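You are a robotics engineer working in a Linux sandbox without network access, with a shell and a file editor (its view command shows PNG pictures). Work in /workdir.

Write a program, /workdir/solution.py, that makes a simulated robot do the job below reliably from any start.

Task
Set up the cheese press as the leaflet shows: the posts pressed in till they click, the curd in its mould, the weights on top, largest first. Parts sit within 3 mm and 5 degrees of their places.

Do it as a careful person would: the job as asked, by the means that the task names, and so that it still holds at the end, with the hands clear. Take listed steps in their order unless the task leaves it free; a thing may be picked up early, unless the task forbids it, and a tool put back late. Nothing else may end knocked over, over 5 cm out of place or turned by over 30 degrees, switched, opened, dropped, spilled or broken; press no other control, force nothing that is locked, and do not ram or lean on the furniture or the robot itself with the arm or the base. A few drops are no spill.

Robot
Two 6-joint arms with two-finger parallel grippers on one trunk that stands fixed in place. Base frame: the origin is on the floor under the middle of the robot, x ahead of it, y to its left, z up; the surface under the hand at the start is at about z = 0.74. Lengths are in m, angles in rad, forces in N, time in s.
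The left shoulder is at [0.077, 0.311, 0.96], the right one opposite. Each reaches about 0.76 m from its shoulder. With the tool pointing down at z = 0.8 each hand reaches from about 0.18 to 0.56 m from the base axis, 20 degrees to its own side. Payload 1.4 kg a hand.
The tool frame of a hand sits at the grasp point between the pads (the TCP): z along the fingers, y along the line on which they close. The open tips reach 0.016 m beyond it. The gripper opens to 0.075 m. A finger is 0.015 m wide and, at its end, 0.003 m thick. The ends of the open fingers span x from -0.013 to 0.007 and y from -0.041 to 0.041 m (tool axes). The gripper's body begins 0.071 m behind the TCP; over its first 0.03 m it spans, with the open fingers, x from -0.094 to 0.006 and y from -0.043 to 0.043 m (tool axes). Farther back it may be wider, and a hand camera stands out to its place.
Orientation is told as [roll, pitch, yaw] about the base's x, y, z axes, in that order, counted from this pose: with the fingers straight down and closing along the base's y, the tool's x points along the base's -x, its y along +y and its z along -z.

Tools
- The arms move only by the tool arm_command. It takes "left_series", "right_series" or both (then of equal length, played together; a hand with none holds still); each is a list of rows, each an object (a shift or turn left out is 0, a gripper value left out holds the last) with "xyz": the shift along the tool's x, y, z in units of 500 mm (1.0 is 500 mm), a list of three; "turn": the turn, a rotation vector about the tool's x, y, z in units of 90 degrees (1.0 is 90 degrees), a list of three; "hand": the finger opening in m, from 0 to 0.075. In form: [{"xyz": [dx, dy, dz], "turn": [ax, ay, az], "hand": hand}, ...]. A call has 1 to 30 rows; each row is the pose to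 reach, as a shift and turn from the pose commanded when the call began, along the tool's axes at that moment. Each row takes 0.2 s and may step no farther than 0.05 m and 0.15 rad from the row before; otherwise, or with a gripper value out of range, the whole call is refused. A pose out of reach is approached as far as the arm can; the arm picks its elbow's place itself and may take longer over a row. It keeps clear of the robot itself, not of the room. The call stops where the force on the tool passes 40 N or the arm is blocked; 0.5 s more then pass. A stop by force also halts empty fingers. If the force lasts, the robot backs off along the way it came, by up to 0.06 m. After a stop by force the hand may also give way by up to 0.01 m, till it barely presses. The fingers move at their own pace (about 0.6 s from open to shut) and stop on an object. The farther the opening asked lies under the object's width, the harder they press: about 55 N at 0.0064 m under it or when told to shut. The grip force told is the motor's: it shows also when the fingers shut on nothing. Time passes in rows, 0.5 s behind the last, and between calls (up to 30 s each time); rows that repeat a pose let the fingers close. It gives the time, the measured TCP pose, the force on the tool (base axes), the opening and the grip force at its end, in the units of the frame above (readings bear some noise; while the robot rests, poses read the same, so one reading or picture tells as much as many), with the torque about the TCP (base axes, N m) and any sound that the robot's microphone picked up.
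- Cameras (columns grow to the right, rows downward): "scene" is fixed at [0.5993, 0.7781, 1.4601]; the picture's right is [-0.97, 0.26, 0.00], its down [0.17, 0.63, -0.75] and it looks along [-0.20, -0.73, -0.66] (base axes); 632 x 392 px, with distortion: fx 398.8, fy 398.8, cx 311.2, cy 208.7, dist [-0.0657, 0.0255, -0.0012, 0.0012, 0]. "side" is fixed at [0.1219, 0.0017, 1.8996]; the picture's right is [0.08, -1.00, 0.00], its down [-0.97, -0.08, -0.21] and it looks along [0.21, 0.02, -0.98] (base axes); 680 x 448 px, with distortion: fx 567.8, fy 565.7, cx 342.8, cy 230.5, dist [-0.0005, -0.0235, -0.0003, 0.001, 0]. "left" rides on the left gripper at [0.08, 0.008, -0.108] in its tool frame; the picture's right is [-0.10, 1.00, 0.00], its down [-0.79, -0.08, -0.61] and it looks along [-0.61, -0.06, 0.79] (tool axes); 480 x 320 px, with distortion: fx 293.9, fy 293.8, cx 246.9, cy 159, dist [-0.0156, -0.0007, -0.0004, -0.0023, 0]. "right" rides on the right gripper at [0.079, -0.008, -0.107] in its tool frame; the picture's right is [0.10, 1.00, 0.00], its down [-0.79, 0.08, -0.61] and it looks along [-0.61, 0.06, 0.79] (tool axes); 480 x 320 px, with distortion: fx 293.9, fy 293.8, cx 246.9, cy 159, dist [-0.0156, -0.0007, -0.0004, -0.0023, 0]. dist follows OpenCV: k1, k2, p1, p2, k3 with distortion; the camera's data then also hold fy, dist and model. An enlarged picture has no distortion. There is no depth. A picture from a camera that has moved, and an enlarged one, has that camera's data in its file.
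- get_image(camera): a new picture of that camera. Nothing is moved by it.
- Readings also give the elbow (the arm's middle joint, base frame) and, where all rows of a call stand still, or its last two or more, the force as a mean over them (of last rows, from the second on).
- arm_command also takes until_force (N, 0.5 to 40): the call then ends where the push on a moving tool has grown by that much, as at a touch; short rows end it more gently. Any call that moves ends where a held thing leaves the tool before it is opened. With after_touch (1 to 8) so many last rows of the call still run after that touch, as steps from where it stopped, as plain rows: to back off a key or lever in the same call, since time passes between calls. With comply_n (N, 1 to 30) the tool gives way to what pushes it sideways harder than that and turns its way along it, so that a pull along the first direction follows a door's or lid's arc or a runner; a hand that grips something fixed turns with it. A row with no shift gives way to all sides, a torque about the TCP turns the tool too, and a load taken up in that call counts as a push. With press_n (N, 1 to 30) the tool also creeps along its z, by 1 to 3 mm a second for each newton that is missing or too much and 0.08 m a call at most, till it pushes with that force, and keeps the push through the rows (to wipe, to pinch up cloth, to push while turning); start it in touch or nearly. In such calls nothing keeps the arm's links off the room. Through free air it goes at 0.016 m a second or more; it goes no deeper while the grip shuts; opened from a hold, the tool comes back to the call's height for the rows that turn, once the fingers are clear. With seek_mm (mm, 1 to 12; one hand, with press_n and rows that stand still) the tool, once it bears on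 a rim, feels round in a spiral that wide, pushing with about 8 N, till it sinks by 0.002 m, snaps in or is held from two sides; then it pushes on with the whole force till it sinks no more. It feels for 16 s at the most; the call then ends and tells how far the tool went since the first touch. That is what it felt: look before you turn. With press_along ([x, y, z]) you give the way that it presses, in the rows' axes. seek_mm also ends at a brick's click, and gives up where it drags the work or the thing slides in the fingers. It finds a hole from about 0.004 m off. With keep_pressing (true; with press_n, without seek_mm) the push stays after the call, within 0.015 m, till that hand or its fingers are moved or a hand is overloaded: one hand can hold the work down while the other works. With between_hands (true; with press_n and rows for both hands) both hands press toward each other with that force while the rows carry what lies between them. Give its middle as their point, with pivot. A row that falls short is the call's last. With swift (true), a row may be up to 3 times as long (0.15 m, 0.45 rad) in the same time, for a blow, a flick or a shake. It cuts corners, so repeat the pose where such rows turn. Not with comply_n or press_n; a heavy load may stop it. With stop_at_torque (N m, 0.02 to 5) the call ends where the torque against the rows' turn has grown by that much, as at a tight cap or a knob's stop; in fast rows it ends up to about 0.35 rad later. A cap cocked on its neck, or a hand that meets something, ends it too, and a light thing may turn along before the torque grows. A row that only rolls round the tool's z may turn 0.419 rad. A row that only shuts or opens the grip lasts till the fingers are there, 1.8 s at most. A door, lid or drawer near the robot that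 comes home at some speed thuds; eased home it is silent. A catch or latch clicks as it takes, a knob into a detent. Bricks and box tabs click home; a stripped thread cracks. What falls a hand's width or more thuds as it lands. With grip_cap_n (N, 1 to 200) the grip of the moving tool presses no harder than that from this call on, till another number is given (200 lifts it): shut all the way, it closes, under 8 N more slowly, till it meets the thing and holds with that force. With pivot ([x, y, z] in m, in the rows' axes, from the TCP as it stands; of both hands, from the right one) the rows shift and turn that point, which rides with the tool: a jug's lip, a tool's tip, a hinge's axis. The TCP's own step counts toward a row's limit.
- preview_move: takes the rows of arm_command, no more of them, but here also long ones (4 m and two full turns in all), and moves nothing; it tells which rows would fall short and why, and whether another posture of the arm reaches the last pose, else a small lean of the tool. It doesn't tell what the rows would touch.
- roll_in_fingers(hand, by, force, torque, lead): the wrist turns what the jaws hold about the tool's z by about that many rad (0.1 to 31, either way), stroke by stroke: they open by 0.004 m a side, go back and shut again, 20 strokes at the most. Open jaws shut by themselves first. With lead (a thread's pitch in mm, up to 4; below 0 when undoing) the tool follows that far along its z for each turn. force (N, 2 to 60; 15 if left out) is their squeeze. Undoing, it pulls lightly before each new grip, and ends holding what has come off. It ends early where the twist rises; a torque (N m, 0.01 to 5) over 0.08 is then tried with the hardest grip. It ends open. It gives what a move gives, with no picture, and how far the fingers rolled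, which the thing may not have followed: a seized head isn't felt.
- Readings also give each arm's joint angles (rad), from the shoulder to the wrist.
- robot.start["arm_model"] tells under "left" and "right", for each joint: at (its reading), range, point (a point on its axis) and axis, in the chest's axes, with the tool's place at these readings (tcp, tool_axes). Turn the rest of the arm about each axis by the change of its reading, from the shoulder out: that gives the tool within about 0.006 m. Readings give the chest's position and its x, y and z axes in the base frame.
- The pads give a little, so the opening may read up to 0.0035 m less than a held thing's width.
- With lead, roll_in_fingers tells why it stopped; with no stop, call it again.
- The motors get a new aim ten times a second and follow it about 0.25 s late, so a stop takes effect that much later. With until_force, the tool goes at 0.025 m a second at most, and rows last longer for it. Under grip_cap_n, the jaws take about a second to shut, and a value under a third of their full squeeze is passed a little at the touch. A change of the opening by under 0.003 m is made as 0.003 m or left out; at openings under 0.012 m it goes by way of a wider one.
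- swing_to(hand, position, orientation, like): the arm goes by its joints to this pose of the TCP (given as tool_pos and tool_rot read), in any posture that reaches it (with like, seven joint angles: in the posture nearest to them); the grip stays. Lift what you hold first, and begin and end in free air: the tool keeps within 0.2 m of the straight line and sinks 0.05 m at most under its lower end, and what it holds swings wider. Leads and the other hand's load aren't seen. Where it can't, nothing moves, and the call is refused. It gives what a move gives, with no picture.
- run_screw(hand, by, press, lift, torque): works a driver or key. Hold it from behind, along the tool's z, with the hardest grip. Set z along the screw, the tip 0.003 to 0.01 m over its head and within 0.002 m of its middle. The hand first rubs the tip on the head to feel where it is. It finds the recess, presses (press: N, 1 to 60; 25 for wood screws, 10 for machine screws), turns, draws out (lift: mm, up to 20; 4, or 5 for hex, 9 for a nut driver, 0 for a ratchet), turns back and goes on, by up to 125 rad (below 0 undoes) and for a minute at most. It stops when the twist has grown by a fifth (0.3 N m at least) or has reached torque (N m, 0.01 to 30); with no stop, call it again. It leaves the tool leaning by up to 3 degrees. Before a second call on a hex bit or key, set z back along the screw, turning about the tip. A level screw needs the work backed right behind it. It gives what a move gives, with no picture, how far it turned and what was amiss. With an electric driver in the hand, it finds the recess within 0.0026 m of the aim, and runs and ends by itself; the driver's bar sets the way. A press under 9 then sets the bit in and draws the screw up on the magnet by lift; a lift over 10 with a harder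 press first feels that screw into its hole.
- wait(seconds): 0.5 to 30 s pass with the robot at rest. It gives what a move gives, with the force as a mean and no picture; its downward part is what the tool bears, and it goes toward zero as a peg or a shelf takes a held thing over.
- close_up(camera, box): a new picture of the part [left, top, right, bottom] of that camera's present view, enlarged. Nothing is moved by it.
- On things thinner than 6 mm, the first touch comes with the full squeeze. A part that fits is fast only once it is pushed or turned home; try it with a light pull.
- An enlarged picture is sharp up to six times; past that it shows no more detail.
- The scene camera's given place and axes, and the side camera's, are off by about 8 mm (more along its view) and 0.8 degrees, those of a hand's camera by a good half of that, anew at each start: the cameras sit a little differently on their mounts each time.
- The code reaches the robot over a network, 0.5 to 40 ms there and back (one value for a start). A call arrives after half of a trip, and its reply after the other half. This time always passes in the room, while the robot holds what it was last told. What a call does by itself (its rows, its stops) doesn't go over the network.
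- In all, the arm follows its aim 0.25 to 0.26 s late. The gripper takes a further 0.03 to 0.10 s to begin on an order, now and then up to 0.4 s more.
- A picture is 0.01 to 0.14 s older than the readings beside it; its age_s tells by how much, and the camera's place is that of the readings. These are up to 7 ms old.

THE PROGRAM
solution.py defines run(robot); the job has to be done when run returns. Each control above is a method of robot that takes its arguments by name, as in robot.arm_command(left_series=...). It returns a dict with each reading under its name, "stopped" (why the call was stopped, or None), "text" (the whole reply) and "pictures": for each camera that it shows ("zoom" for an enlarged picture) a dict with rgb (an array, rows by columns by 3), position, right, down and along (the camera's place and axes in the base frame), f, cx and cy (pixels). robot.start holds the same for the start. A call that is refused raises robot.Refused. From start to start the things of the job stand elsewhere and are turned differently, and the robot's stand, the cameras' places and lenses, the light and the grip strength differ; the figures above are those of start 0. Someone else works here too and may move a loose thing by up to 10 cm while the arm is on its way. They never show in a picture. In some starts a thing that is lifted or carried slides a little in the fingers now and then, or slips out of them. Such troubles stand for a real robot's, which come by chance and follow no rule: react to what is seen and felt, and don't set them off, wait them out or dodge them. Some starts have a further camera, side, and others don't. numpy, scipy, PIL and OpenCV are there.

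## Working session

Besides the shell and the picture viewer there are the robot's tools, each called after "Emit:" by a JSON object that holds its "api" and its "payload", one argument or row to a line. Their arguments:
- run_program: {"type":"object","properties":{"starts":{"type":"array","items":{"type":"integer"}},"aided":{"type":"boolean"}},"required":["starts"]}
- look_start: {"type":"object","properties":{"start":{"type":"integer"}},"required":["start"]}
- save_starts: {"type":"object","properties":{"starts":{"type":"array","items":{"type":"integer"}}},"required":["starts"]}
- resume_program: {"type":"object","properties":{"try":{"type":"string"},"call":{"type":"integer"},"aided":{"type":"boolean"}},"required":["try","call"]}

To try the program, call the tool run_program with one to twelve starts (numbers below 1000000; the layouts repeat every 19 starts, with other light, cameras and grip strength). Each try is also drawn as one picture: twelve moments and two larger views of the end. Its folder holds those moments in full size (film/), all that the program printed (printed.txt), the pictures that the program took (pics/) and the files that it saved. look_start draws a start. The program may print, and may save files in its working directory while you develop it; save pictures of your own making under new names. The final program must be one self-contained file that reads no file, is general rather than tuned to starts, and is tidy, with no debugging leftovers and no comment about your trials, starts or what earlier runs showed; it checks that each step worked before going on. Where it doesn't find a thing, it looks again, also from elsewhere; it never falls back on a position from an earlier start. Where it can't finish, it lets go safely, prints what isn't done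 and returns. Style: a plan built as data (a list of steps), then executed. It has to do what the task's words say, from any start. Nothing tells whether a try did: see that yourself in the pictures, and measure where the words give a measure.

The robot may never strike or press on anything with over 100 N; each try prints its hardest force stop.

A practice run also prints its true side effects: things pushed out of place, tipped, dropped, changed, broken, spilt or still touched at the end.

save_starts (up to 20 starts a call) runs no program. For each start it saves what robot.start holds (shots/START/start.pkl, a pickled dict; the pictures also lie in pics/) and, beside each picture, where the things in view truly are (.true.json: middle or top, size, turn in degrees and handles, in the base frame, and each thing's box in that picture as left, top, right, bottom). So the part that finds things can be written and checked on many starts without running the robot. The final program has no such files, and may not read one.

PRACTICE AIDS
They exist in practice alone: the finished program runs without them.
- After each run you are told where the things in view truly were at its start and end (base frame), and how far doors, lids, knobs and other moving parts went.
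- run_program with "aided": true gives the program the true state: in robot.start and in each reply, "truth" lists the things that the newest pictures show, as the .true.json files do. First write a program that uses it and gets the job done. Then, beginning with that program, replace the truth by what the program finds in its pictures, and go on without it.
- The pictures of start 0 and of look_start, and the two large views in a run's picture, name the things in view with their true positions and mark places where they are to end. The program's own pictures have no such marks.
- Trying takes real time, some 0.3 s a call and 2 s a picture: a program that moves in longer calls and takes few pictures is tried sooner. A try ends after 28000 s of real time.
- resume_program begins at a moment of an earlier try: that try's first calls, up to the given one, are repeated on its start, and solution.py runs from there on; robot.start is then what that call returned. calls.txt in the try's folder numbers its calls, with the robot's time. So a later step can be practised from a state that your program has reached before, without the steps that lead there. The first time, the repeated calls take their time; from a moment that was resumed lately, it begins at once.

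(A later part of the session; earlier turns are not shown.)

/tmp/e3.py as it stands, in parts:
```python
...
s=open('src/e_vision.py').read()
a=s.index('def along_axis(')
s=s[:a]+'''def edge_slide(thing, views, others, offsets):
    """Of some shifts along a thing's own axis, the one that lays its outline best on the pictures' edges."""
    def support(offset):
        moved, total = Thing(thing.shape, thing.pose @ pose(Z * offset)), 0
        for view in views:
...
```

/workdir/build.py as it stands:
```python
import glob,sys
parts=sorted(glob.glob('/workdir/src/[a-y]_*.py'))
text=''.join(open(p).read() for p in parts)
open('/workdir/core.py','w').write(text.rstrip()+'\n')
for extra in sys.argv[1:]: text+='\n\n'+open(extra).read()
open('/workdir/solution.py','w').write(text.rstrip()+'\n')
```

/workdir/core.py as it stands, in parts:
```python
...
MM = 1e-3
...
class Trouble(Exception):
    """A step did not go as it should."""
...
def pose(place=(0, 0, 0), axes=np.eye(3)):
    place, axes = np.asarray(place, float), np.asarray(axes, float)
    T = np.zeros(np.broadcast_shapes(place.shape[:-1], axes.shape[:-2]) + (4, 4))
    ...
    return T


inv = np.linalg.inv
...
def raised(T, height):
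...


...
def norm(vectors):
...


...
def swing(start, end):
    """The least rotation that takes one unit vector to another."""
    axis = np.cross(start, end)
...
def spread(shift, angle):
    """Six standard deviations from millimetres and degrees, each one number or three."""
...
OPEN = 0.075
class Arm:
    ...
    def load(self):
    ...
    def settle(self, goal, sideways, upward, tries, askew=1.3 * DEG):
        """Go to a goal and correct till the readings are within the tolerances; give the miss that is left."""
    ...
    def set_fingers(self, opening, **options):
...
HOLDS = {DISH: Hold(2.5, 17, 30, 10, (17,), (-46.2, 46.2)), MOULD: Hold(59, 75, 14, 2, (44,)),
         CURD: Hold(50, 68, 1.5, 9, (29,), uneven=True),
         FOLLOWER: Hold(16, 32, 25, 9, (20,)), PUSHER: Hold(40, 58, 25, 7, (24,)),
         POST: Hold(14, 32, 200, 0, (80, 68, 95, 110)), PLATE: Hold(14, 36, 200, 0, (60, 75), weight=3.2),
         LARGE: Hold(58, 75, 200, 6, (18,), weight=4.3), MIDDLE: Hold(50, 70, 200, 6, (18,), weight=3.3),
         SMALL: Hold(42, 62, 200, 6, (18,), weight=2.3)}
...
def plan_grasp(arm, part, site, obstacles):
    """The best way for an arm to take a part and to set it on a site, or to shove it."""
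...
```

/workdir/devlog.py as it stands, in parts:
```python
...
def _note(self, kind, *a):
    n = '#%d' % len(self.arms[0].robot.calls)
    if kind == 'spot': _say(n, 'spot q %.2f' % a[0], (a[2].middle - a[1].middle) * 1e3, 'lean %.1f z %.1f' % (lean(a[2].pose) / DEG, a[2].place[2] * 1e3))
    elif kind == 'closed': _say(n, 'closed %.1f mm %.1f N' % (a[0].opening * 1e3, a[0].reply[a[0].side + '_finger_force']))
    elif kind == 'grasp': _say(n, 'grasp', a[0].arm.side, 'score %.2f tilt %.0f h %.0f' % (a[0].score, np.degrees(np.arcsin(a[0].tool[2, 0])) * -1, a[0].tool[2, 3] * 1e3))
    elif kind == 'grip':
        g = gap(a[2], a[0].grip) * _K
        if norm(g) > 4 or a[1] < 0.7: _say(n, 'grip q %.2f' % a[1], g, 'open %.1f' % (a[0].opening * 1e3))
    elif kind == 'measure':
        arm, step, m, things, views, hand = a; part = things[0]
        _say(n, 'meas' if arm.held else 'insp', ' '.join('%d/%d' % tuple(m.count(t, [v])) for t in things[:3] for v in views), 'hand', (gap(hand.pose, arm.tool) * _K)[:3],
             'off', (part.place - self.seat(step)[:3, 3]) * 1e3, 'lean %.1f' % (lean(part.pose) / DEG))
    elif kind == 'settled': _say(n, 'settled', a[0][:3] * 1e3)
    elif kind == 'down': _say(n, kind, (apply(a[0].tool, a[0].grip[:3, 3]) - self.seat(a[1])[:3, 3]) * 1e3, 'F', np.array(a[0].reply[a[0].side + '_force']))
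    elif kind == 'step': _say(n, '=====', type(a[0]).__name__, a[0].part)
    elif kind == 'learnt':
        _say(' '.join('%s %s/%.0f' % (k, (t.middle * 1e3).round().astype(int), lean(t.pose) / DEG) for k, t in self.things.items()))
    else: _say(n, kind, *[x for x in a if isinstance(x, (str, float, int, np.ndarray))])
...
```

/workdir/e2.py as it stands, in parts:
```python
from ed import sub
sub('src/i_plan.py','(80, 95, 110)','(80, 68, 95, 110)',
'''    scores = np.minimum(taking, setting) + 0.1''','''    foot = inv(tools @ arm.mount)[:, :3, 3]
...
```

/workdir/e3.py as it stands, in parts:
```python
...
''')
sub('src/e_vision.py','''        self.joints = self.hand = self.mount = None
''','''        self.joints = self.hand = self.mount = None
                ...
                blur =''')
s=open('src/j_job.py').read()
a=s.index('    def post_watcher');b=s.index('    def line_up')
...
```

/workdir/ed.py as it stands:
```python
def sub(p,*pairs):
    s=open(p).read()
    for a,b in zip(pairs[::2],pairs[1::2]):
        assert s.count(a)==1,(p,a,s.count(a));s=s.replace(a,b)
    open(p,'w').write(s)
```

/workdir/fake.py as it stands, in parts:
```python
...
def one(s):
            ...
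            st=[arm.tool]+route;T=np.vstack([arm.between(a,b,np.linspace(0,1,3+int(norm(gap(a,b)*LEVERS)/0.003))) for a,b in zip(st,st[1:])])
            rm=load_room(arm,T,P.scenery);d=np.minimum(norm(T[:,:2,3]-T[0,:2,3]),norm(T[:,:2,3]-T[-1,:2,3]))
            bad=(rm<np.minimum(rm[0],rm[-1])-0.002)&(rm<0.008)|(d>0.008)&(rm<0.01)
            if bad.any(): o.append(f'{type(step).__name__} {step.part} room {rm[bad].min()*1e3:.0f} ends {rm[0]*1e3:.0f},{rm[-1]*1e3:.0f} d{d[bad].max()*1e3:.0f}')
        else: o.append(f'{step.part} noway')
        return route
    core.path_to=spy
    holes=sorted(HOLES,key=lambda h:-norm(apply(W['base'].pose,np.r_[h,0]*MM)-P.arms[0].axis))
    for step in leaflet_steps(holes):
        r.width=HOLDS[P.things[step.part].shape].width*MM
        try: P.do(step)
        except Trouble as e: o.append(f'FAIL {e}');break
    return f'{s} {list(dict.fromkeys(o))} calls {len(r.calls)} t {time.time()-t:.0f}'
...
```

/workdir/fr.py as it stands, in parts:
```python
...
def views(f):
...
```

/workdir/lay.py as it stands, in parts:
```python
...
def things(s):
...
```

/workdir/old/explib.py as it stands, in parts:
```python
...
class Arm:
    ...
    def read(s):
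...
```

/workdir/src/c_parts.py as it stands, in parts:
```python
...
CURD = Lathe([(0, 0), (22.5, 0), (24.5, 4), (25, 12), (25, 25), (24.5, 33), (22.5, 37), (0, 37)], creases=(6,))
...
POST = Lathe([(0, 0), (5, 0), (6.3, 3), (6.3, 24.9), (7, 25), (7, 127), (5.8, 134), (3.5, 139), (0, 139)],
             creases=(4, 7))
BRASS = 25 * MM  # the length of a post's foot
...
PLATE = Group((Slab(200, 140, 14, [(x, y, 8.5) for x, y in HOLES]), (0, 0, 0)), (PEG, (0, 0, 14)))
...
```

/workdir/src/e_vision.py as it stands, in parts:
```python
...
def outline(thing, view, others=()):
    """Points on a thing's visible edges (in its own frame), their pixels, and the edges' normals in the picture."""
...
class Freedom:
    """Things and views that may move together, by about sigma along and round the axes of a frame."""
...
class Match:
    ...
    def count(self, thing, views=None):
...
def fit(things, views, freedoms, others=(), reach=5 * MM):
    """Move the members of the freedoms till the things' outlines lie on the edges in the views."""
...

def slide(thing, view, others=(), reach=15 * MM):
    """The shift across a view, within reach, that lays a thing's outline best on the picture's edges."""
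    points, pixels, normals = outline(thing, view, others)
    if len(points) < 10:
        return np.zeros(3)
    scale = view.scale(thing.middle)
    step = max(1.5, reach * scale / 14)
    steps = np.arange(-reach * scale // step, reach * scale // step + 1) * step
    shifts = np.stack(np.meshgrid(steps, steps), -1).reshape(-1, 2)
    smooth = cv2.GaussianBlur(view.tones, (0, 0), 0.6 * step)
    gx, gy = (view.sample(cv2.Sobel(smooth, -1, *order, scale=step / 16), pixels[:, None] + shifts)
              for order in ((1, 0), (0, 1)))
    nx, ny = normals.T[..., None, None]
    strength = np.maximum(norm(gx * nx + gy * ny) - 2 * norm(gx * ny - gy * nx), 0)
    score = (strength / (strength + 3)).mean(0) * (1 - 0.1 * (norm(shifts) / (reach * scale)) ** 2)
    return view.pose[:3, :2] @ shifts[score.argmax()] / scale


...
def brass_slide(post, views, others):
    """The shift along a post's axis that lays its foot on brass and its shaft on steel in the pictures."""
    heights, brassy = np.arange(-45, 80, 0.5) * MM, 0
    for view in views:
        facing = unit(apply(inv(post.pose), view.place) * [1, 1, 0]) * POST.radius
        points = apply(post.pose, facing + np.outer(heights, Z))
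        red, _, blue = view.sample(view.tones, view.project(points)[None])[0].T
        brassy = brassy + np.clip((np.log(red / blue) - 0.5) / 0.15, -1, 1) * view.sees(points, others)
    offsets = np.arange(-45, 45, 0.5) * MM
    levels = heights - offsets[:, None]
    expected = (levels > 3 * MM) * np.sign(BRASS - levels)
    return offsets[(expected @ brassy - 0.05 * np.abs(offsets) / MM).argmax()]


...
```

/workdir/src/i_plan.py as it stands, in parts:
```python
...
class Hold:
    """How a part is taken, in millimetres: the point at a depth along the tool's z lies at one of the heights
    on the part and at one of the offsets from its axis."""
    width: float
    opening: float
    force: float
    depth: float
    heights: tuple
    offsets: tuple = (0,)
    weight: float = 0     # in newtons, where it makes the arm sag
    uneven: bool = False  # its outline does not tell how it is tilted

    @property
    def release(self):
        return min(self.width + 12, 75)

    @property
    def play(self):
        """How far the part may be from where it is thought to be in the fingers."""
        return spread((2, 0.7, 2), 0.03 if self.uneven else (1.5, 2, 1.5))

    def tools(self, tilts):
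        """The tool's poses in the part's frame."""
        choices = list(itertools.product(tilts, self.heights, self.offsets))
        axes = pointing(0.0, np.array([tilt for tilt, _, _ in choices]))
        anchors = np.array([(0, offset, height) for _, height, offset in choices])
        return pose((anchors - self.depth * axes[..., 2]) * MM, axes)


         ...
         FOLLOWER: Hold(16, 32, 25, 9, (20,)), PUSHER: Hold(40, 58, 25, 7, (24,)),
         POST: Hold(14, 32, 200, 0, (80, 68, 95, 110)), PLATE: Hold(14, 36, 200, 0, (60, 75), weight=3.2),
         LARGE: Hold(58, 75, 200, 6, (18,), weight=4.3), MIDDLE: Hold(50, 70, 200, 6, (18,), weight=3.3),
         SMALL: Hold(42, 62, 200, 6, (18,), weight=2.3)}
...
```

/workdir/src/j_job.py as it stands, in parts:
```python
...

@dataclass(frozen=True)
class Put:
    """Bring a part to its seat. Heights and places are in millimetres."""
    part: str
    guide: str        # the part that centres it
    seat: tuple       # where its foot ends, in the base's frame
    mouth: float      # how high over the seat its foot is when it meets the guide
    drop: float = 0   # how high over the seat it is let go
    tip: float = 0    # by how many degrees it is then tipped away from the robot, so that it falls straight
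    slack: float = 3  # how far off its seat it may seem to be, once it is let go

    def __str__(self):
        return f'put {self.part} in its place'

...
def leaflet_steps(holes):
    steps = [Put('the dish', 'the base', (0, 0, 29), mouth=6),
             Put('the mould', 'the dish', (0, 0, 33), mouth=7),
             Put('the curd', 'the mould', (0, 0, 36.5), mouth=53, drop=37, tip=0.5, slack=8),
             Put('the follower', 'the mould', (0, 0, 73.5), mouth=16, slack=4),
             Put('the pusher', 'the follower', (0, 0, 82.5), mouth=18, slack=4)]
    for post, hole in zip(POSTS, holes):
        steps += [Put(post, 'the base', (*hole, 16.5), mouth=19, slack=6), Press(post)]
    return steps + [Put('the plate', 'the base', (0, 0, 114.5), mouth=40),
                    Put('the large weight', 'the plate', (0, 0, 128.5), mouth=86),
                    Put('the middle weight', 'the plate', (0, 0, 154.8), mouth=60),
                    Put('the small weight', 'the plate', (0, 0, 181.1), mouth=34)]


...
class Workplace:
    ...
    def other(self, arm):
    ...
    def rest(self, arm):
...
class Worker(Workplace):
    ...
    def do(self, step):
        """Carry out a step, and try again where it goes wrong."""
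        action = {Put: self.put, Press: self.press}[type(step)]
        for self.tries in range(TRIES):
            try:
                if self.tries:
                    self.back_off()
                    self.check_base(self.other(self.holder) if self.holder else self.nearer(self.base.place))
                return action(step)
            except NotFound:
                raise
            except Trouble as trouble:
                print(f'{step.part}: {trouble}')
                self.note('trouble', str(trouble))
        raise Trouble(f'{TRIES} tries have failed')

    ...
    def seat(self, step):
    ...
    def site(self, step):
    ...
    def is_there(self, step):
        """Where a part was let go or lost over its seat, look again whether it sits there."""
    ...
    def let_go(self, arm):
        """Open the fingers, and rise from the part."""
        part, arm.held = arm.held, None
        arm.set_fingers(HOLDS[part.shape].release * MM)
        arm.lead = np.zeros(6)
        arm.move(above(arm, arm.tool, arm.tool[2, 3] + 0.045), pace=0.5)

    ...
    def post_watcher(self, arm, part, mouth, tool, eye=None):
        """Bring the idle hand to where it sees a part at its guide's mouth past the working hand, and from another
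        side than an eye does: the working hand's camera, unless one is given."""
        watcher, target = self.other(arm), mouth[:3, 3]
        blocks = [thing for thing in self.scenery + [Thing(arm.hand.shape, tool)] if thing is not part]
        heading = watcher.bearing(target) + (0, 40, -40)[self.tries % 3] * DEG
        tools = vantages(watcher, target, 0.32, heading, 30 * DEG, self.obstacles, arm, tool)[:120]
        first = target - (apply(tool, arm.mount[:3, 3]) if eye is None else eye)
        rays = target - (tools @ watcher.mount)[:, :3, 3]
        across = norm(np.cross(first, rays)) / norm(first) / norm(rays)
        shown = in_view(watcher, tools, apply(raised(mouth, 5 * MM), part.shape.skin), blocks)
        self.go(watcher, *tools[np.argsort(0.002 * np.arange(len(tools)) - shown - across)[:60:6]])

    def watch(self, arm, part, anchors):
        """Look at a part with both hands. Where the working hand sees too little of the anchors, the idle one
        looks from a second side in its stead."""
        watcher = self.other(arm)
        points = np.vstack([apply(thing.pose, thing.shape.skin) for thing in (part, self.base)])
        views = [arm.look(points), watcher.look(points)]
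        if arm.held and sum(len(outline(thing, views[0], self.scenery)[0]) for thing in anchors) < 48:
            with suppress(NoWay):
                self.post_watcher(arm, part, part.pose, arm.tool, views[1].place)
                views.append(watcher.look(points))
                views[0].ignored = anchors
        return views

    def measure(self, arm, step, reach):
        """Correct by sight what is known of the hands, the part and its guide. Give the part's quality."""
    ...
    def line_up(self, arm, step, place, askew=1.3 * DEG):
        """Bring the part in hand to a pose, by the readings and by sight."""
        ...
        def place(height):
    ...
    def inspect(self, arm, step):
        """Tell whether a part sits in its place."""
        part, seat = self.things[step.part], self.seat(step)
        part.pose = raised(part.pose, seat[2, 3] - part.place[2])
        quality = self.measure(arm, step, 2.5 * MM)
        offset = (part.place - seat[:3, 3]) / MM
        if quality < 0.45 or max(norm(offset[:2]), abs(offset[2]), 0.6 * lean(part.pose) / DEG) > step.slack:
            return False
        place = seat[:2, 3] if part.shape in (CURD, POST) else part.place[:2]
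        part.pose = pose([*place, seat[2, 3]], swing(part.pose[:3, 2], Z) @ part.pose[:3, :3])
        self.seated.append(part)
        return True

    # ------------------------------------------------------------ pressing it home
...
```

```bash
cd /workdir; cat > /tmp/e4.py <<'EOF'
from ed import sub
sub('src/e_vision.py',"(np.log(red / blue) - 0.5) / 0.15","(np.log(red / blue) - 0.53) / 0.15",
"    expected = (levels > 3 * MM) * np.sign(BRASS - levels)\n","    expected = ((levels > 3 * MM) & (levels < BRASS + 10 * MM)) * np.sign(BRASS - levels)\n")
sub('src/i_plan.py','''    weight: float = 0     # in newtons, where it makes the arm sag
    uneven: bool = False  # its outline does not tell how it is tilted
''','''    weight: float = 0             # in newtons, where it makes the arm sag
    wobble: tuple = (1.5, 2, 1.5)  # degrees by which one look may correct its lie in the fingers
    uneven: bool = False          # its outline does not tell how it is tilted
''','0.03 if self.uneven else (1.5, 2, 1.5))','0.03 if self.uneven else self.wobble)',
'''         POST: Hold(14, 32, 200, 0, (80, 68, 95, 110)), PLATE: Hold(14, 36, 200, 0, (60, 75), weight=3.2),
''','''         POST: Hold(14, 32, 200, 0, (80, 68, 95, 110), wobble=(1, 0.3, 1)),
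         PLATE: Hold(14, 36, 200, 0, (60, 75), weight=3.2),
''')
sub('src/j_job.py','''        across = norm(np.cross(first, rays)) / norm(first) / norm(rays)
''','''        across = sum(norm(np.cross(first * kept, rays * kept)) / norm(first * kept) / norm(rays * kept)
                     for kept in (X + Y + Z, X + Y)) / 2
''','''        if arm.held and sum(len(outline(thing, views[0], self.scenery)[0]) for thing in anchors) < 48:
''','''        if arm.held and borne_out([self.base] if part.shape is POST else anchors, views[0], self.scenery) < 45:
''')
sub('src/e_vision.py','''def slide(thing, view''','''def borne_out(things, view, others):
    """How many points of some things' outlines a view shows."""
    eye = copy.copy(view)
    match = fit(things, [eye], [Freedom([eye], eye.pose, spread(2, 0.4))], others, 4 * MM)
    return sum(match.count(thing)[0] for thing in things)


def slide(thing, view''')
EOF
PYTHONPATH=. python /tmp/e4.py; python build.py devlog.py; OMP_NUM_THREADS=1 python m5.py '*' 'pass'; python m3.py 14 | tail -20; python - <<'EOF'
import pickle,numpy as np
np.set_printoptions(precision=1,suppress=True)
for o in pickle.load(open('/tmp/m2.pkl','rb')):
    if abs(o[9])>2.5: print(o[0],o[1],o[6],round(o[9],1),end=' | ')
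EOF
```

```text
sin 0 0.3 47 old [ 3.5  5.2  5.8] new [ 1.0  1.9  2.4] swing [-0.1  0.1  0.2  0.5  0.9]
sin 0.3 0.6 19 old [ 2.2  3.5  4.4] new [ 1.5  2.8  3.6] swing [ 0.0  0.1  0.3  0.6  0.9]
sin 0.6 1.1 341 old [ 1.1  2.0  4.5] new [ 0.9  1.7  4.5] swing [-0.2  0.2  0.4  0.6  5.5]
new -1 0 62 xy [ 1.0  2.2  2.9  3.7] z [ 1.1  2.0  2.3  2.4] mean [-0.4 -0.1  1.1]
new 1 25 2 xy [ 0.7  0.7  0.7  0.7] z [ 1.0  1.2  1.2  1.2] mean [ 0.4  0.6  1.0]
new 25 45 41 xy [ 1.0  3.1  4.0  4.5] z [ 0.7  1.7  1.7  1.8] mean [-0.2 -0.3  0.7]
new 45 60 140 xy [ 0.8  1.7  3.0  4.1] z [ 0.7  1.4  1.7  1.9] mean [ 0.3 -0.3  0.7]
new 60 80 103 xy [ 1.0  2.0  2.7  4.5] z [ 0.8  1.4  1.5  2.0] mean [-0.1 -0.1  0.8]
new 80 999 75 xy [ 1.2  1.7  1.9  3.3] z [ 0.7  1.3  1.4  1.5] mean [-0.1 -0.1  0.7]
031 158 477 post 2 [-2.3  1.1 -1.8] [-0.6  0.8  1.3] [-4.0  2.2  1.3] 0.71 [(31,38),(15,22),(61,66),(135,144)]
031 158 447 post 2 [ 1.3 -1.2  1.7] [ 2.6 -1.4  1.1] [ 4.2 -1.8  0.9] 0.80 [(45,50),(27,35),(28,28),(140,144)]
031 158 548 post 3 [-2.1 -2.2  2.4] [ -3.7  -2.6 -32.5] [-3.0 -2.7  1.7] 0.73 [(35,52),(39,44),(28,45),(119,119)]
031 158 534 post 3 [ 0.1 -1.8  3.7] [ -3.2  -2.9 -34.5] [-2.8 -2.7  1.6] 0.71 [(33,51),(37,43),(23,44),(118,118)]
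031 187 549 post 4 [ 3.4 -1.5  1.6] [ 1.7 -2.0  1.5] [ 3.1 -1.8  1.9] 0.73 [(22,30),(33,40),(57,58),(100,103)]
031 158 557 post 3 [-3.7 -2.1  0.8] [ -2.5  -2.2 -34.4] [-3.1 -2.2  1.4] 0.67 [(30,49),(35,43),(37,72),(122,123)]
031 158 452 post 2 [ 3.8 -1.0 -0.7] [ 1.1 -0.8  0.9] [ 3.4 -1.9  1.0] 0.75 [(46,52),(24,36),(45,58),(144,150)]
029 172 493 post 4 [ 1.0 -2.2  0.4] [ 1.4 -3.2  1.7] [ 1.5 -3.1  1.7] 0.79 [(20,20),(21,27),(41,42),(77,78)]
031 158 456 post 2 [ 4.2 -2.4  2.6] [ 0.8 -1.1  0.8] [ 3.0 -2.2  0.8] 0.78 [(51,54),(23,36),(48,59),(135,141)]
029 177 455 post 1 [-1.0 -0.1 -0.2] [-0.6  1.7  0.7] [-2.3  2.8  0.9] 0.75 [(46,51),(40,59),(0,0),(153,155)]
029 158 636 post 4 [ 0.2  1.7  0.8] [ 0.6 -0.0  1.3] [-2.5  2.2  1.1] 0.72 [(34,39),(14,23),(104,111),(97,99)]
029 177 439 post 1 [-2.3 -2.1  2.7] [-2.0 -1.6  2.4] [-2.0 -1.5  2.4] 0.83 [(46,49),(54,66),(0,0),(145,149)]
031 158 527 post 3 [-1.7 -0.7  1.4] [ -2.6  -2.5 -33.2] [-2.1 -1.9  2.0] 0.64 [(25,45),(34,42),(40,70),(115,115)]
031 187 545 post 4 [-0.1  2.2  0.5] [ 1.7 -1.6  0.8] [ 2.8 -1.2  1.4] 0.62 [(16,31),(31,40),(58,59),(97,101)]
029_start157 528 [ 0.9 -0.2  0.8] 5.2 | 029_start157 532 [ 1.5 -0.1  1. ] 5.1 | 029_start157 543 [-0.9  1.2 -0.1] 5.5 | 029_start157 547 [-0.7  1.1  0.3] 5.8 | 029_start157 554 [-0.8  1.4  0.1] 6.1 | 029_start157 557 [-0.1  1.4  0.4] 6.3 | 029_start157 565 [-1.2  0.9  1.5] 6.4 | 029_start170 546 [ 0.5 -1.9  1.4] 5.6 | 029_start170 553 [ 0.2 -0.9  0.9] 5.5 | 029_start170 559 [-0.3 -0.9  0.9] 5.6 | 029_start170 566 [ 0.3 -1.3  1.1] 5.6 | 029_start170 574 [ 0.3 -1.   1. ] 5.6 | 029_start177 484 [0.5 1.2 0.5] 5.9 | 031_start158 447 [ 4.2 -1.8  0.9] 4.9 | 031_start158 452 [ 3.4 -1.9  1. ] 4.6 | 031_start158 456 [ 3.  -2.2  0.8] 4.4 | 031_start158 638 [1.7 0.2 0.7] 6.4 | 031_start158 642 [1.2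 0.4 0.9] 6.2 | 031_start158 650 [1.5 0.4 0. ] 6.1 | 031_start158 659 [-1.1  1.1  1.4] 6.2 | 031_start182 483 [0.5 0.  0.8] 5.6 | 031_start182 489 [-0.3  0.3  0.7] 5.6 | 031_start182 498 [0.2 0.4 1.4] 5.5 | 
```

```bash
cd /workdir; cat > m6.py <<'EOF'
from mh import *
for f in sorted(glob.glob('snaps/*.pkl')):
    name=os.path.basename(f)[:-4];d=load(name);o=[]
    def off(s,k): return (s['things'][k][1][:2,3]-s['things']['the base'][1][:2,3])*1e3
    def tr(s,k):
        g=lambda k:np.array(next((t['centre'] for t in s['truth'] if k in t['name']),[np.nan]*3))[:2]*1e3
        return g(k)-g('base')
    c=[s for s in d['S'] if s['step']['part']=='the curd'];fo=[s for s in d['S'] if s['step']['part']=='the follower'];pu=[s for s in d['S'] if s['step']['part']=='the pusher']
    print(name[:3],name[9:],'mould',off(c[-1],'the mould'),'->',off(fo[0],'the mould'),off(fo[-1],'the mould'),'true',tr(c[-1],'mould'),'curd',(c[-1]['after'][:2,3]-c[-1]['things']['the base'][1][:2,3])*1e3,'true',tr(c[-1],'curd'),'end',tr(d['S'][-1],'curd'),'foll',off(pu[-1],'the follower'))
EOF
OMP_NUM_THREADS=1 python m6.py; time OMP_NUM_THREADS=1 python fake.py 'range(19)' 2>&1 | cut -c1-400
```

```text
029 153 mould [-0.3 -0.1] -> [ 0.9  0.1] [ 0.5  0.0] true [ 1.0  1.0] curd [ 2.6 -0.8] true [ 2.0  1.0] end [ 2.0  1.0] foll [ 0.5 -0.7]
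029 155 mould [-0.7  1.2] -> [-0.6  0.3] [-0.2  0.3] true [-1.0  0.0] curd [ 0.0 -0.0] true [ 1.0  1.0] end [ 1.0  1.0] foll [ 0.8 -0.2]
029 157 mould [-0.3 -0.6] -> [ 0.5 -1.9] [ 0.3 -1.5] true [ 1.0 -2.0] curd [ 2.3 -1.8] true [ 3.0 -1.0] end [ 1.0 -1.0] foll [ 0.6 -0.7]
029 158 mould [ 0.4 -0.6] -> [ 0.4 -0.6] [ 1.0 -0.1] true [ 1.0  0.0] curd [ 0.9 -0.5] true [ 1.0  0.0] end [ 2.0  1.0] foll [ 1.2  0.0]
029 160 mould [ 0.2 -0.4] -> [ 0.1 -0.5] [ 0.2 -0.4] true [ 0.0  0.0] curd [ 0.3 -1.9] true [ 0.0  0.0] end [ 0.0  0.0] foll [ 1.1 -0.6]
029 162 mould [-0.5  0.1] -> [ 0.8 -0.0] [ 1.0 -0.4] true [ 2.0  0.0] curd [ 2.6  1.8] true [ 3.0  1.0] end [ 3.0  0.0] foll [ 0.4 -1.0]
029 163 mould [ 0.3 -1.1] -> [ 0.7 -0.9] [-0.3 -0.9] true [ 0.0  0.0] curd [ 2.7 -0.6] true [ 2.0  0.0] end [ 2.0  0.0] foll [-0.2 -0.9]
029 167 mould [ 0.5 -0.3] -> [ 1.0  0.8] [ 0.6  0.9] true [ 1.0  1.0] curd [ 2.3  2.1] true [ 2.0  3.0] end [ 1.0  2.0] foll [ 2.0 -0.6]
029 168 mould [ 0.1 -0.9] -> [-0.1 -1.0] [-0.1 -0.7] true [ 0.0 -1.0] curd [ 1.7 -0.6] true [ 0.0 -1.0] end [ 0.0  0.0] foll [ 0.3  0.6]
029 170 mould [ 0.5 -0.1] -> [ 0.7 -0.8] [ 0.5 -0.5] true [ 1.0 -1.0] curd [ 3.5 -2.4] true [ 2.0 -2.0] end [ 2.0 -2.0] foll [ 0.1  0.2]
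029 172 mould [-0.5  0.2] -> [ 0.9  0.6] [ 0.2  0.6] true [ 1.0  1.0] curd [ 3.0  1.1] true [ 2.0  1.0] end [ 2.0  1.0] foll [-0.3 -0.0]
029 177 mould [-0.2 -0.4] -> [ 2.1 -1.2] [ 0.6 -0.0] true [ 2.0 -1.0] curd [ 3.7 -1.3] true [ 3.0 -1.0] end [ 3.0  0.0] foll [ 0.5 -0.0]
031 158 mould [ 0.2 -0.9] -> [ 0.2 -0.8] [-0.2 -0.4] true [ 0.0  0.0] curd [ 1.3 -0.6] true [ 1.0  0.0] end [ 2.0  3.0] foll [ 1.9  3.1]
031 160 mould [-0.6  0.3] -> [-0.9 -0.5] [-0.6 -0.3] true [-1.0  0.0] curd [-1.3 -2.5] true [-2.0 -1.0] end [-2.0 -1.0] foll [ 0.6 -0.3]
031 177 mould [ 0.5  0.1] -> [ 0.3 -0.4] [ 0.5 -0.1] true [ 0.0  0.0] curd [ 0.3 -0.3] true [ 1.0  0.0] end [ 1.0  0.0] foll [ 1.1 -0.2]
031 179 mould [-1.0  0.7] -> [-1.1  0.6] [-0.1  0.8] true [-1.0  1.0] curd [ 0.7 -1.7] true [-1.0  1.0] end [ 0.0  1.0] foll [ 0.4 -0.0]
031 180 mould [-0.2 -0.1] -> [-0.2 -0.1] [-0.2 -0.2] true [ 0.0 -1.0] curd [ 1.5 -2.4] true [ 1.0 -1.0] end [ 1.0  0.0] foll [ 0.3  0.3]
031 181 mould [-0.1  0.9] -> [ 1.1  1.6] [ 0.8  0.9] true [ 1.0  1.0] curd [ 3.0  1.9] true [ 3.0  2.0] end [ 3.0  1.0] foll [ 0.9 -0.1]
031 182 mould [-0.1 -1.4] -> [ 0.0 -2.2] [ 0.6  0.0] true [ 0.0 -2.0] curd [-1.4 -3.5] true [-1.0 -4.0] end [ 0.0 -2.0] foll [ 0.4  0.5]
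031 183 mould [-0.1  0.2] -> [-0.1  0.0] [-0.1  0.0] true [ 0.0  0.0] curd [ 0.0 -0.7] true [ 0.0  0.0] end [ 0.0  0.0] foll [ 0.1 -1.0]
031 184 mould [ 0.5  0.2] -> [ 0.6 -0.0] [ 0.4 -0.3] true [ 1.0  0.0] curd [ 1.3 -0.0] true [ 0.0 -1.0] end [ 1.0 -1.0] foll [ 0.3 -0.4]
031 185 mould [ 0.2  0.6] -> [ 0.6  0.1] [ 0.6 -0.5] true [ 1.0 -1.0] curd [ 0.1  0.9] true [ 1.0  0.0] end [ 1.0 -1.0] foll [ 0.1 -0.1]
031 187 mould [-0.4  0.2] -> [-0.5  0.1] [-0.2  0.3] true [ 0.0  1.0] curd [-0.3  0.2] true [-1.0  0.0] end [ 0.0  0.0] foll [ 0.4  0.4]
031 188 mould [ 0.4 -0.2] -> [ 0.3 -0.1] [ 0.3 -0.1] true [ 1.0  0.0] curd [ 2.4 -1.4] true [ 1.0 -1.0] end [ 0.0 -2.0] foll [ 1.3 -3.8]
0 ['Pr0.9/10', 'Pl0.9/20', 'post 3 noway', 'Pr1.0/10', 'Pl0.9/10'] calls 389 t 29
1 ['Pr0.9/10', 'Pl0.9/10', 'Pl0.7/-5', 'Pl0.9/5', 'the middle weight noway', 'the small weight noway'] calls 388 t 32
2 ['Pr0.9/25', 'Pr0.9/10', 'Pl0.9/15', 'Pl0.9/10'] calls 399 t 22
3 ['the curd staged [420. 280. 750.]', 'Pr1.0/10', 'Pr0.9/15', 'post 3 noway', 'Pr0.9/10'] calls 449 t 28
4 ['Pr0.9/10', 'Pl0.9/10'] calls 389 t 30
5 ['Pr0.9/20', 'Pl0.9/25', 'Pr0.9/10', 'Pl0.9/10'] calls 390 t 23
6 ['the curd staged [400. 280. 750.]', 'Pr0.8/40', 'Pl0.8/35', 'Pr0.9/20', 'Pl0.9/15', 'the middle weight g0.3'] calls 441 t 22
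7 ['Pr0.9/20', 'Pr0.9/10', 'Pl0.9/20', 'Pl0.9/10'] calls 386 t 28
8 ['the curd staged [400. 280. 750.]', 'Pr0.9/15', 'Pr0.9/10', 'Pl0.9/15', 'Pl0.9/10'] calls 434 t 28
9 ['Pl0.9/10', 'Pr0.9/10', 'Pl1.0/10'] calls 389 t 32
10 ['Pr0.9/25', 'Pl0.9/30', 'Pl0.9/10'] calls 385 t 24
11 ['Pr0.9/30', 'Pr0.9/10', 'Pl0.9/20', 'Pl0.9/10', 'the middle weight g0.5'] calls 396 t 23
12 ['Pr0.9/15', 'Pl0.9/20', 'Pr1.0/10', 'Pl0.9/10'] calls 387 t 30
13 ['Pr0.9/20', 'Pr0.9/10', 'Pl0.9/20', 'Pl0.9/10'] calls 388 t 27
14 ['Pr0.9/10', 'Pr0.9/15', 'Pr0.9/5', 'Pl0.9/10'] calls 392 t 32
15 ['Pl0.9/25', 'Pl0.9/10', 'the middle weight staged [ 400. -280.  750.]'] calls 400 t 24
16 ['the curd staged [380. 300. 750.]', 'the pusher noway', 'Pl0.9/10', 'Pl1.0/10', 'Pl0.9/-0', 'the large weight noway', 'the small weight noway'] calls 436 t 30
17 ['Pr0.9/10', 'Pr0.9/15', 'post 3 noway', 'Pr1.0/10'] calls 388 t 26
18 ['Pr0.9/30', 'Pr0.9/10', 'Pl0.9/25', 'Pl0.9/10', 'the large weight g0.3'] calls 386 t 24
real	4m27.864s
user	8m21.636s
sys	0m5.229s
```

```bash
cd /workdir; cat > m7.py <<'EOF'
from mh import *
import collections
D=collections.defaultdict(list)
for f in sorted(glob.glob('snaps/*.pkl')):
    name=os.path.basename(f)[:-4];d=load(name)
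    if name in('029_start160','031_start158'): continue
    def tr(s,k):
        g=lambda k:np.array(next((t['centre'] for t in s['truth'] if k in t['name']),[np.nan]*3))[:2]*1e3
        return g(k)-g('base')
    for part,k in(('the dish','dish'),('the mould','mould'),('the curd','curd'),('the follower','follower'),('the pusher','pusher'),('the plate','plate'),('the large weight','large'),('the middle weight','middle'),('the small weight','small')):
        S=[s for s in d['S'] if s['step']['part']==part]
        if not S: continue
        s=S[-1];est=lambda s:(s['after'][:2,3]-s['things']['the base'][1][:2,3])*1e3
        D[k].append((est(s),tr(s,k),tr(d['S'][-1],k),est(S[-2]),name))
for k,v in D.items():
    e,t,z,p=(np.array([x[i] for x in v]) for i in range(4))
    print(k,'before release',np.percentile(norm(p),[50,90,100]),'est',np.percentile(norm(e),[50,90,100]),'true',np.nanpercentile(norm(t),[50,90,100]),'end',np.nanpercentile(norm(z),[50,90,100]),'est-true',np.nanmean(e-t,0),np.nanstd(e-t,0),'end mean',np.nanmean(z,0),np.nanstd(z,0))
EOF
OMP_NUM_THREADS=1 python m7.py
```

```text
dish before release [ 0.7  1.0  1.1] est [ 0.7  1.0  1.2] true [ 1.0  1.4  1.4] end [ 1.0  1.4  1.4] est-true [-0.1  0.0] [ 0.4  0.4] end mean [ 0.2 -0.1] [ 0.6  0.7]
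mould before release [ 0.6  1.3  1.5] est [ 0.6  1.3  1.5] true [ 1.0  1.4  2.2] end [ 1.0  1.9  2.2] est-true [-0.1  0.1] [ 0.4  0.4] end mean [ 0.6 -0.0] [ 0.7  0.8]
curd before release [ 0.7  1.0  1.0] est [ 2.8  3.8  4.3] true [ 1.7  3.6  4.1] end [ 2.0  3.0  3.2] est-true [ 0.4 -0.4] [ 0.8  0.9] end mean [ 1.1 -0.1] [ 1.2  1.1]
follower before release [ 0.6  1.1  1.6] est [ 0.7  1.4  1.6] true [ 1.0  1.4  2.2] end [ 1.0  1.9  2.2] est-true [-0.2 -0.2] [ 0.4  0.4] end mean [ 0.6 -0.0] [ 0.6  0.8]
pusher before release [ 0.7  1.2  1.5] est [ 0.7  1.3  1.8] true [ 1.0  1.4  2.0] end [ 1.0  2.0  3.2] est-true [ 0.1  0.0] [ 0.4  0.5] end mean [ 0.5 -0.0] [ 1.0  0.7]
plate before release [ 1.1  1.6  1.9] est [ 1.4  1.7  2.3] true [ 1.4  2.2  2.2] end [ 1.0  2.2  2.2] est-true [-0.1 -0.0] [ 0.4  0.4] end mean [ 0.5  0.9] [ 0.6  0.8]
large before release [ 0.9  1.4  1.6] est [ 0.7  1.6  2.0] true [ 1.0  1.4  2.2] end [ 1.0  1.4  2.0] est-true [ 0.2 -0.1] [ 0.4  0.4] end mean [ 0.3  0.5] [ 0.6  0.8]
middle before release [ 1.1  2.5  2.8] est [ 1.1  2.5  2.6] true [ 1.0  2.2  2.2] end [ 1.0  2.2  2.2] est-true [ 0.4 -0.1] [ 0.3  0.6] end mean [ 0.6  0.7] [ 0.7  0.7]
small before release [ 1.2  2.4  2.7] est [ 1.2  1.9  2.3] true [ 1.4  2.2  2.2] end [ 1.4  2.2  2.2] est-true [ 0.2 -0.1] [ 0.5  0.5] end mean [ 0.5  0.9] [ 0.8  0.6]
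```

```bash
cd /workdir; cat > m8.py <<'EOF'
import pickle,sys,glob,re,numpy as np
from core import norm
for run in sorted(sum([glob.glob('runs/'+p+'_*') for p in sys.argv[1:]],[])):
    try: C=pickle.load(open(run+'/log.pkl','rb'))['calls']
    except Exception: continue
    st=[(int(a),b) for a,b in re.findall(r'#(\d+) ===== Put (.*)',open(run+'/notes.txt').read())]+[(len(C),'end')]
    def tr(i,k):
        for j in range(i-1,-1,-1):
            T=C[j][2].get('truth') or [];a=[t['centre'] for t in T if k in t['name']];b=[t['centre'] for t in T if 'base' in t['name']]
            if a and b: return np.round((np.array(a[0])-b[0])[:2]*1e3).astype(int)
    if len(st)<14: continue
    if norm(tr(len(C),'pusher'))>=2:
        f=lambda k,ss:' '.join('%d,%d'%tuple(tr(i,k)) for i,_ in ss)
        print(run[5:].replace('start',''),'pusher',f('pusher',st[5:10]),'|',f('pusher',st[10:]),' plate',f('plate',st[10:]),' mould',f('mould',st[5:6]+st[9:]))
EOF
python m8.py 025 028 029 031
```

```text
025_132 pusher 2,0 2,0 2,0 2,0 2,0 | 2,0 2,0 2,0 2,0  plate 0,1 0,1 0,1 0,1  mould 1,-1 1,-1 1,-1 1,-1 1,-1 1,-1
028_138 pusher 0,-1 0,-1 0,-1 0,-1 0,-1 | 0,-1 0,-1 0,-2 0,-2  plate 1,1 0,1 0,1 1,1  mould -1,0 -1,0 -1,0 -1,0 -1,-1 -1,-1
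028_147 pusher 1,-1 1,-1 1,-1 1,-1 1,-1 | 1,-1 1,-1 2,-1 2,-1  plate 1,0 1,0 1,0 1,0  mould 0,0 0,0 0,0 0,0 0,0 0,0
029_158 pusher 2,0 2,0 2,0 2,0 2,0 | 2,0 2,-1 2,0 2,0  plate 1,1 1,0 0,-1 0,0  mould 1,0 1,0 2,0 1,0 2,0 2,0
029_162 pusher 1,-1 1,-1 1,-1 1,-1 1,-1 | 2,0 2,0 2,0 3,-1  plate 1,1 1,1 1,1 1,1  mould 1,-1 1,-1 1,-1 2,-1 1,-1 2,-1
031_158 pusher 0,0 0,0 0,0 2,3 2,3 | 2,3 2,3 2,3 2,3  plate 1,0 0,0 1,0 0,0  mould 0,0 1,2 1,2 1,2 1,2 1,2
031_177 pusher 1,-1 1,0 1,-1 1,-1 1,-1 | 2,0 2,-1 2,-1 2,0  plate 2,1 1,0 2,0 1,1  mould 1,0 1,0 1,0 1,-1 1,0 1,0
031_188 pusher 1,-1 1,-1 1,-1 1,-1 1,-1 | 1,-1 1,-2 1,-2 1,-2  plate 0,1 0,0 0,0 0,0  mould 1,0 1,0 1,0 1,-1 0,-1 1,-1
```

```bash
cd /workdir; cat > /tmp/e5.py <<'EOF'
from ed import sub
sub('src/j_job.py','''@dataclass(frozen=True)
class Press:''','''@dataclass(frozen=True)
class Centre:
    """Set a part right again if a load that fell into it has knocked it aside."""
    put: Put
    load: str
    within: float = 1.3

    def __str__(self):
        return f'centre {self.put.part} with {self.load} in it'


@dataclass(frozen=True)
class Press:''',
'''    steps = [Put('the dish', 'the base', (0, 0, 29), mouth=6),
             Put('the mould', 'the dish', (0, 0, 33), mouth=7),
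             Put('the curd', 'the mould', (0, 0, 36.5), mouth=53, drop=37, tip=0.5, slack=8),
''','''    mould = Put('the mould', 'the dish', (0, 0, 33), mouth=7)
    steps = [Put('the dish', 'the base', (0, 0, 29), mouth=6),
             mould,
             Put('the curd', 'the mould', (0, 0, 36.5), mouth=53, drop=37, tip=0.5, slack=8),
             Centre(mould, 'the curd'),
''',
"{Put: self.put, Press: self.press}","{Put: self.put, Centre: self.centre, Press: self.press}",
"print(f'{step.part}: {trouble}')","print(f'Trying to {step}: {trouble}.')",
'''        place = seat[:2, 3] if part.shape in (CURD, POST) else part.place[:2]
        part.pose = pose([*place, seat[2, 3]], swing(part.pose[:3, 2], Z) @ part.pose[:3, :3])
        self.seated.append(part)
        return True
''','''        place = seat[:2, 3] if part.shape is POST else part.place[:2]
        part.pose = pose([*place, seat[2, 3]], swing(part.pose[:3, 2], Z) @ part.pose[:3, :3])
        self.seated += [part] * (part not in self.seated)
        return True

    def centre(self, step):
        """Shift a seated part so that it and its load share what they are off the middle."""
        put, part, load = step.put, self.things[step.put.part], self.things[step.load]
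        middle = self.seat(put)[:3, 3] + np.clip(0.3 * (part.place - load.place), -0.7 * MM, 0.7 * MM) * [1, 1, 0]
        if self.is_there(put) if self.tries else norm(part.place - middle) < step.within * MM:
            return
        grasp = max((plan_grasp(arm, part, self.site(put), self.obstacles) for arm in self.arms),
                    key=lambda grasp: grasp.score)
        arm, goal = grasp.arm, pose(middle, part.pose[:3, :3])
        self.rest(self.other(arm))
        self.grasp(grasp, part)
        try:
            self.post_watcher(arm, part, goal, arm.tool)
            self.measure(arm, put, 4 * MM)
            self.line_up(arm, put, lambda: raised(goal, 2.5 * MM))
            arm.settle(goal @ inv(arm.grip), 2 * MM, 1.2 * MM, tries=3)
        finally:
            self.let_go(arm)
        if not self.inspect(arm, put):
            raise Trouble('it does not sit as it should')
''',
'''        part, arm.held = arm.held, None
        arm.set_fingers(HOLDS[part.shape].release * MM)
''','''        part, arm.held = arm.held, None
        arm.set_fingers(HOLDS[part.shape].release * MM if part else OPEN)
''')
sub('devlog.py',"type(a[0]).__name__, a[0].part)","type(a[0]).__name__, getattr(a[0], 'part', 'mould again'))")
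s=open('fake.py').read()
s=s.replace("    for step in leaflet_steps(holes):\n","    Centre.part='the mould'\n    for step in leaflet_steps(holes):\n        if type(step) is Centre: P.things['the mould'].pose[0,3]+=0.002\n")
open('fake.py','w').write(s)
EOF
PYTHONPATH=. python /tmp/e5.py; python build.py devlog.py; OMP_NUM_THREADS=1 python fake.py '[6,8,9,16]' 2>&1 | cut -c1-400
```

```text
6 ['the curd staged [400. 280. 750.]', 'Pr0.8/40', 'Pl0.8/35', 'Pr0.9/20', 'Pl0.9/15', 'the middle weight g0.3'] calls 454 t 21
8 ['the curd staged [400. 280. 750.]', 'Pr0.9/15', 'Pr0.9/10', 'Pl0.9/15', 'Pl0.9/10'] calls 447 t 27
9 ['Pl0.9/10', 'Pr0.9/10', 'Pl1.0/10'] calls 402 t 30
16 ['the curd staged [380. 300. 750.]', 'the pusher noway', 'Pl0.9/10', 'Pl1.0/10', 'Pl0.9/-0', 'the large weight noway', 'the small weight noway'] calls 449 t 31
```

```bash
cd /workdir; cat > force.py <<'EOF'
_ls = leaflet_steps
def leaflet_steps(h): return [Centre(s.put, s.load, 0) if type(s) is Centre else s for s in _ls(h)]
EOF
python build.py devlog.py force.py; python -c "import ast;ast.parse(open('solution.py').read())"; cp -r src old/src_032
```

```text
(no output)
```

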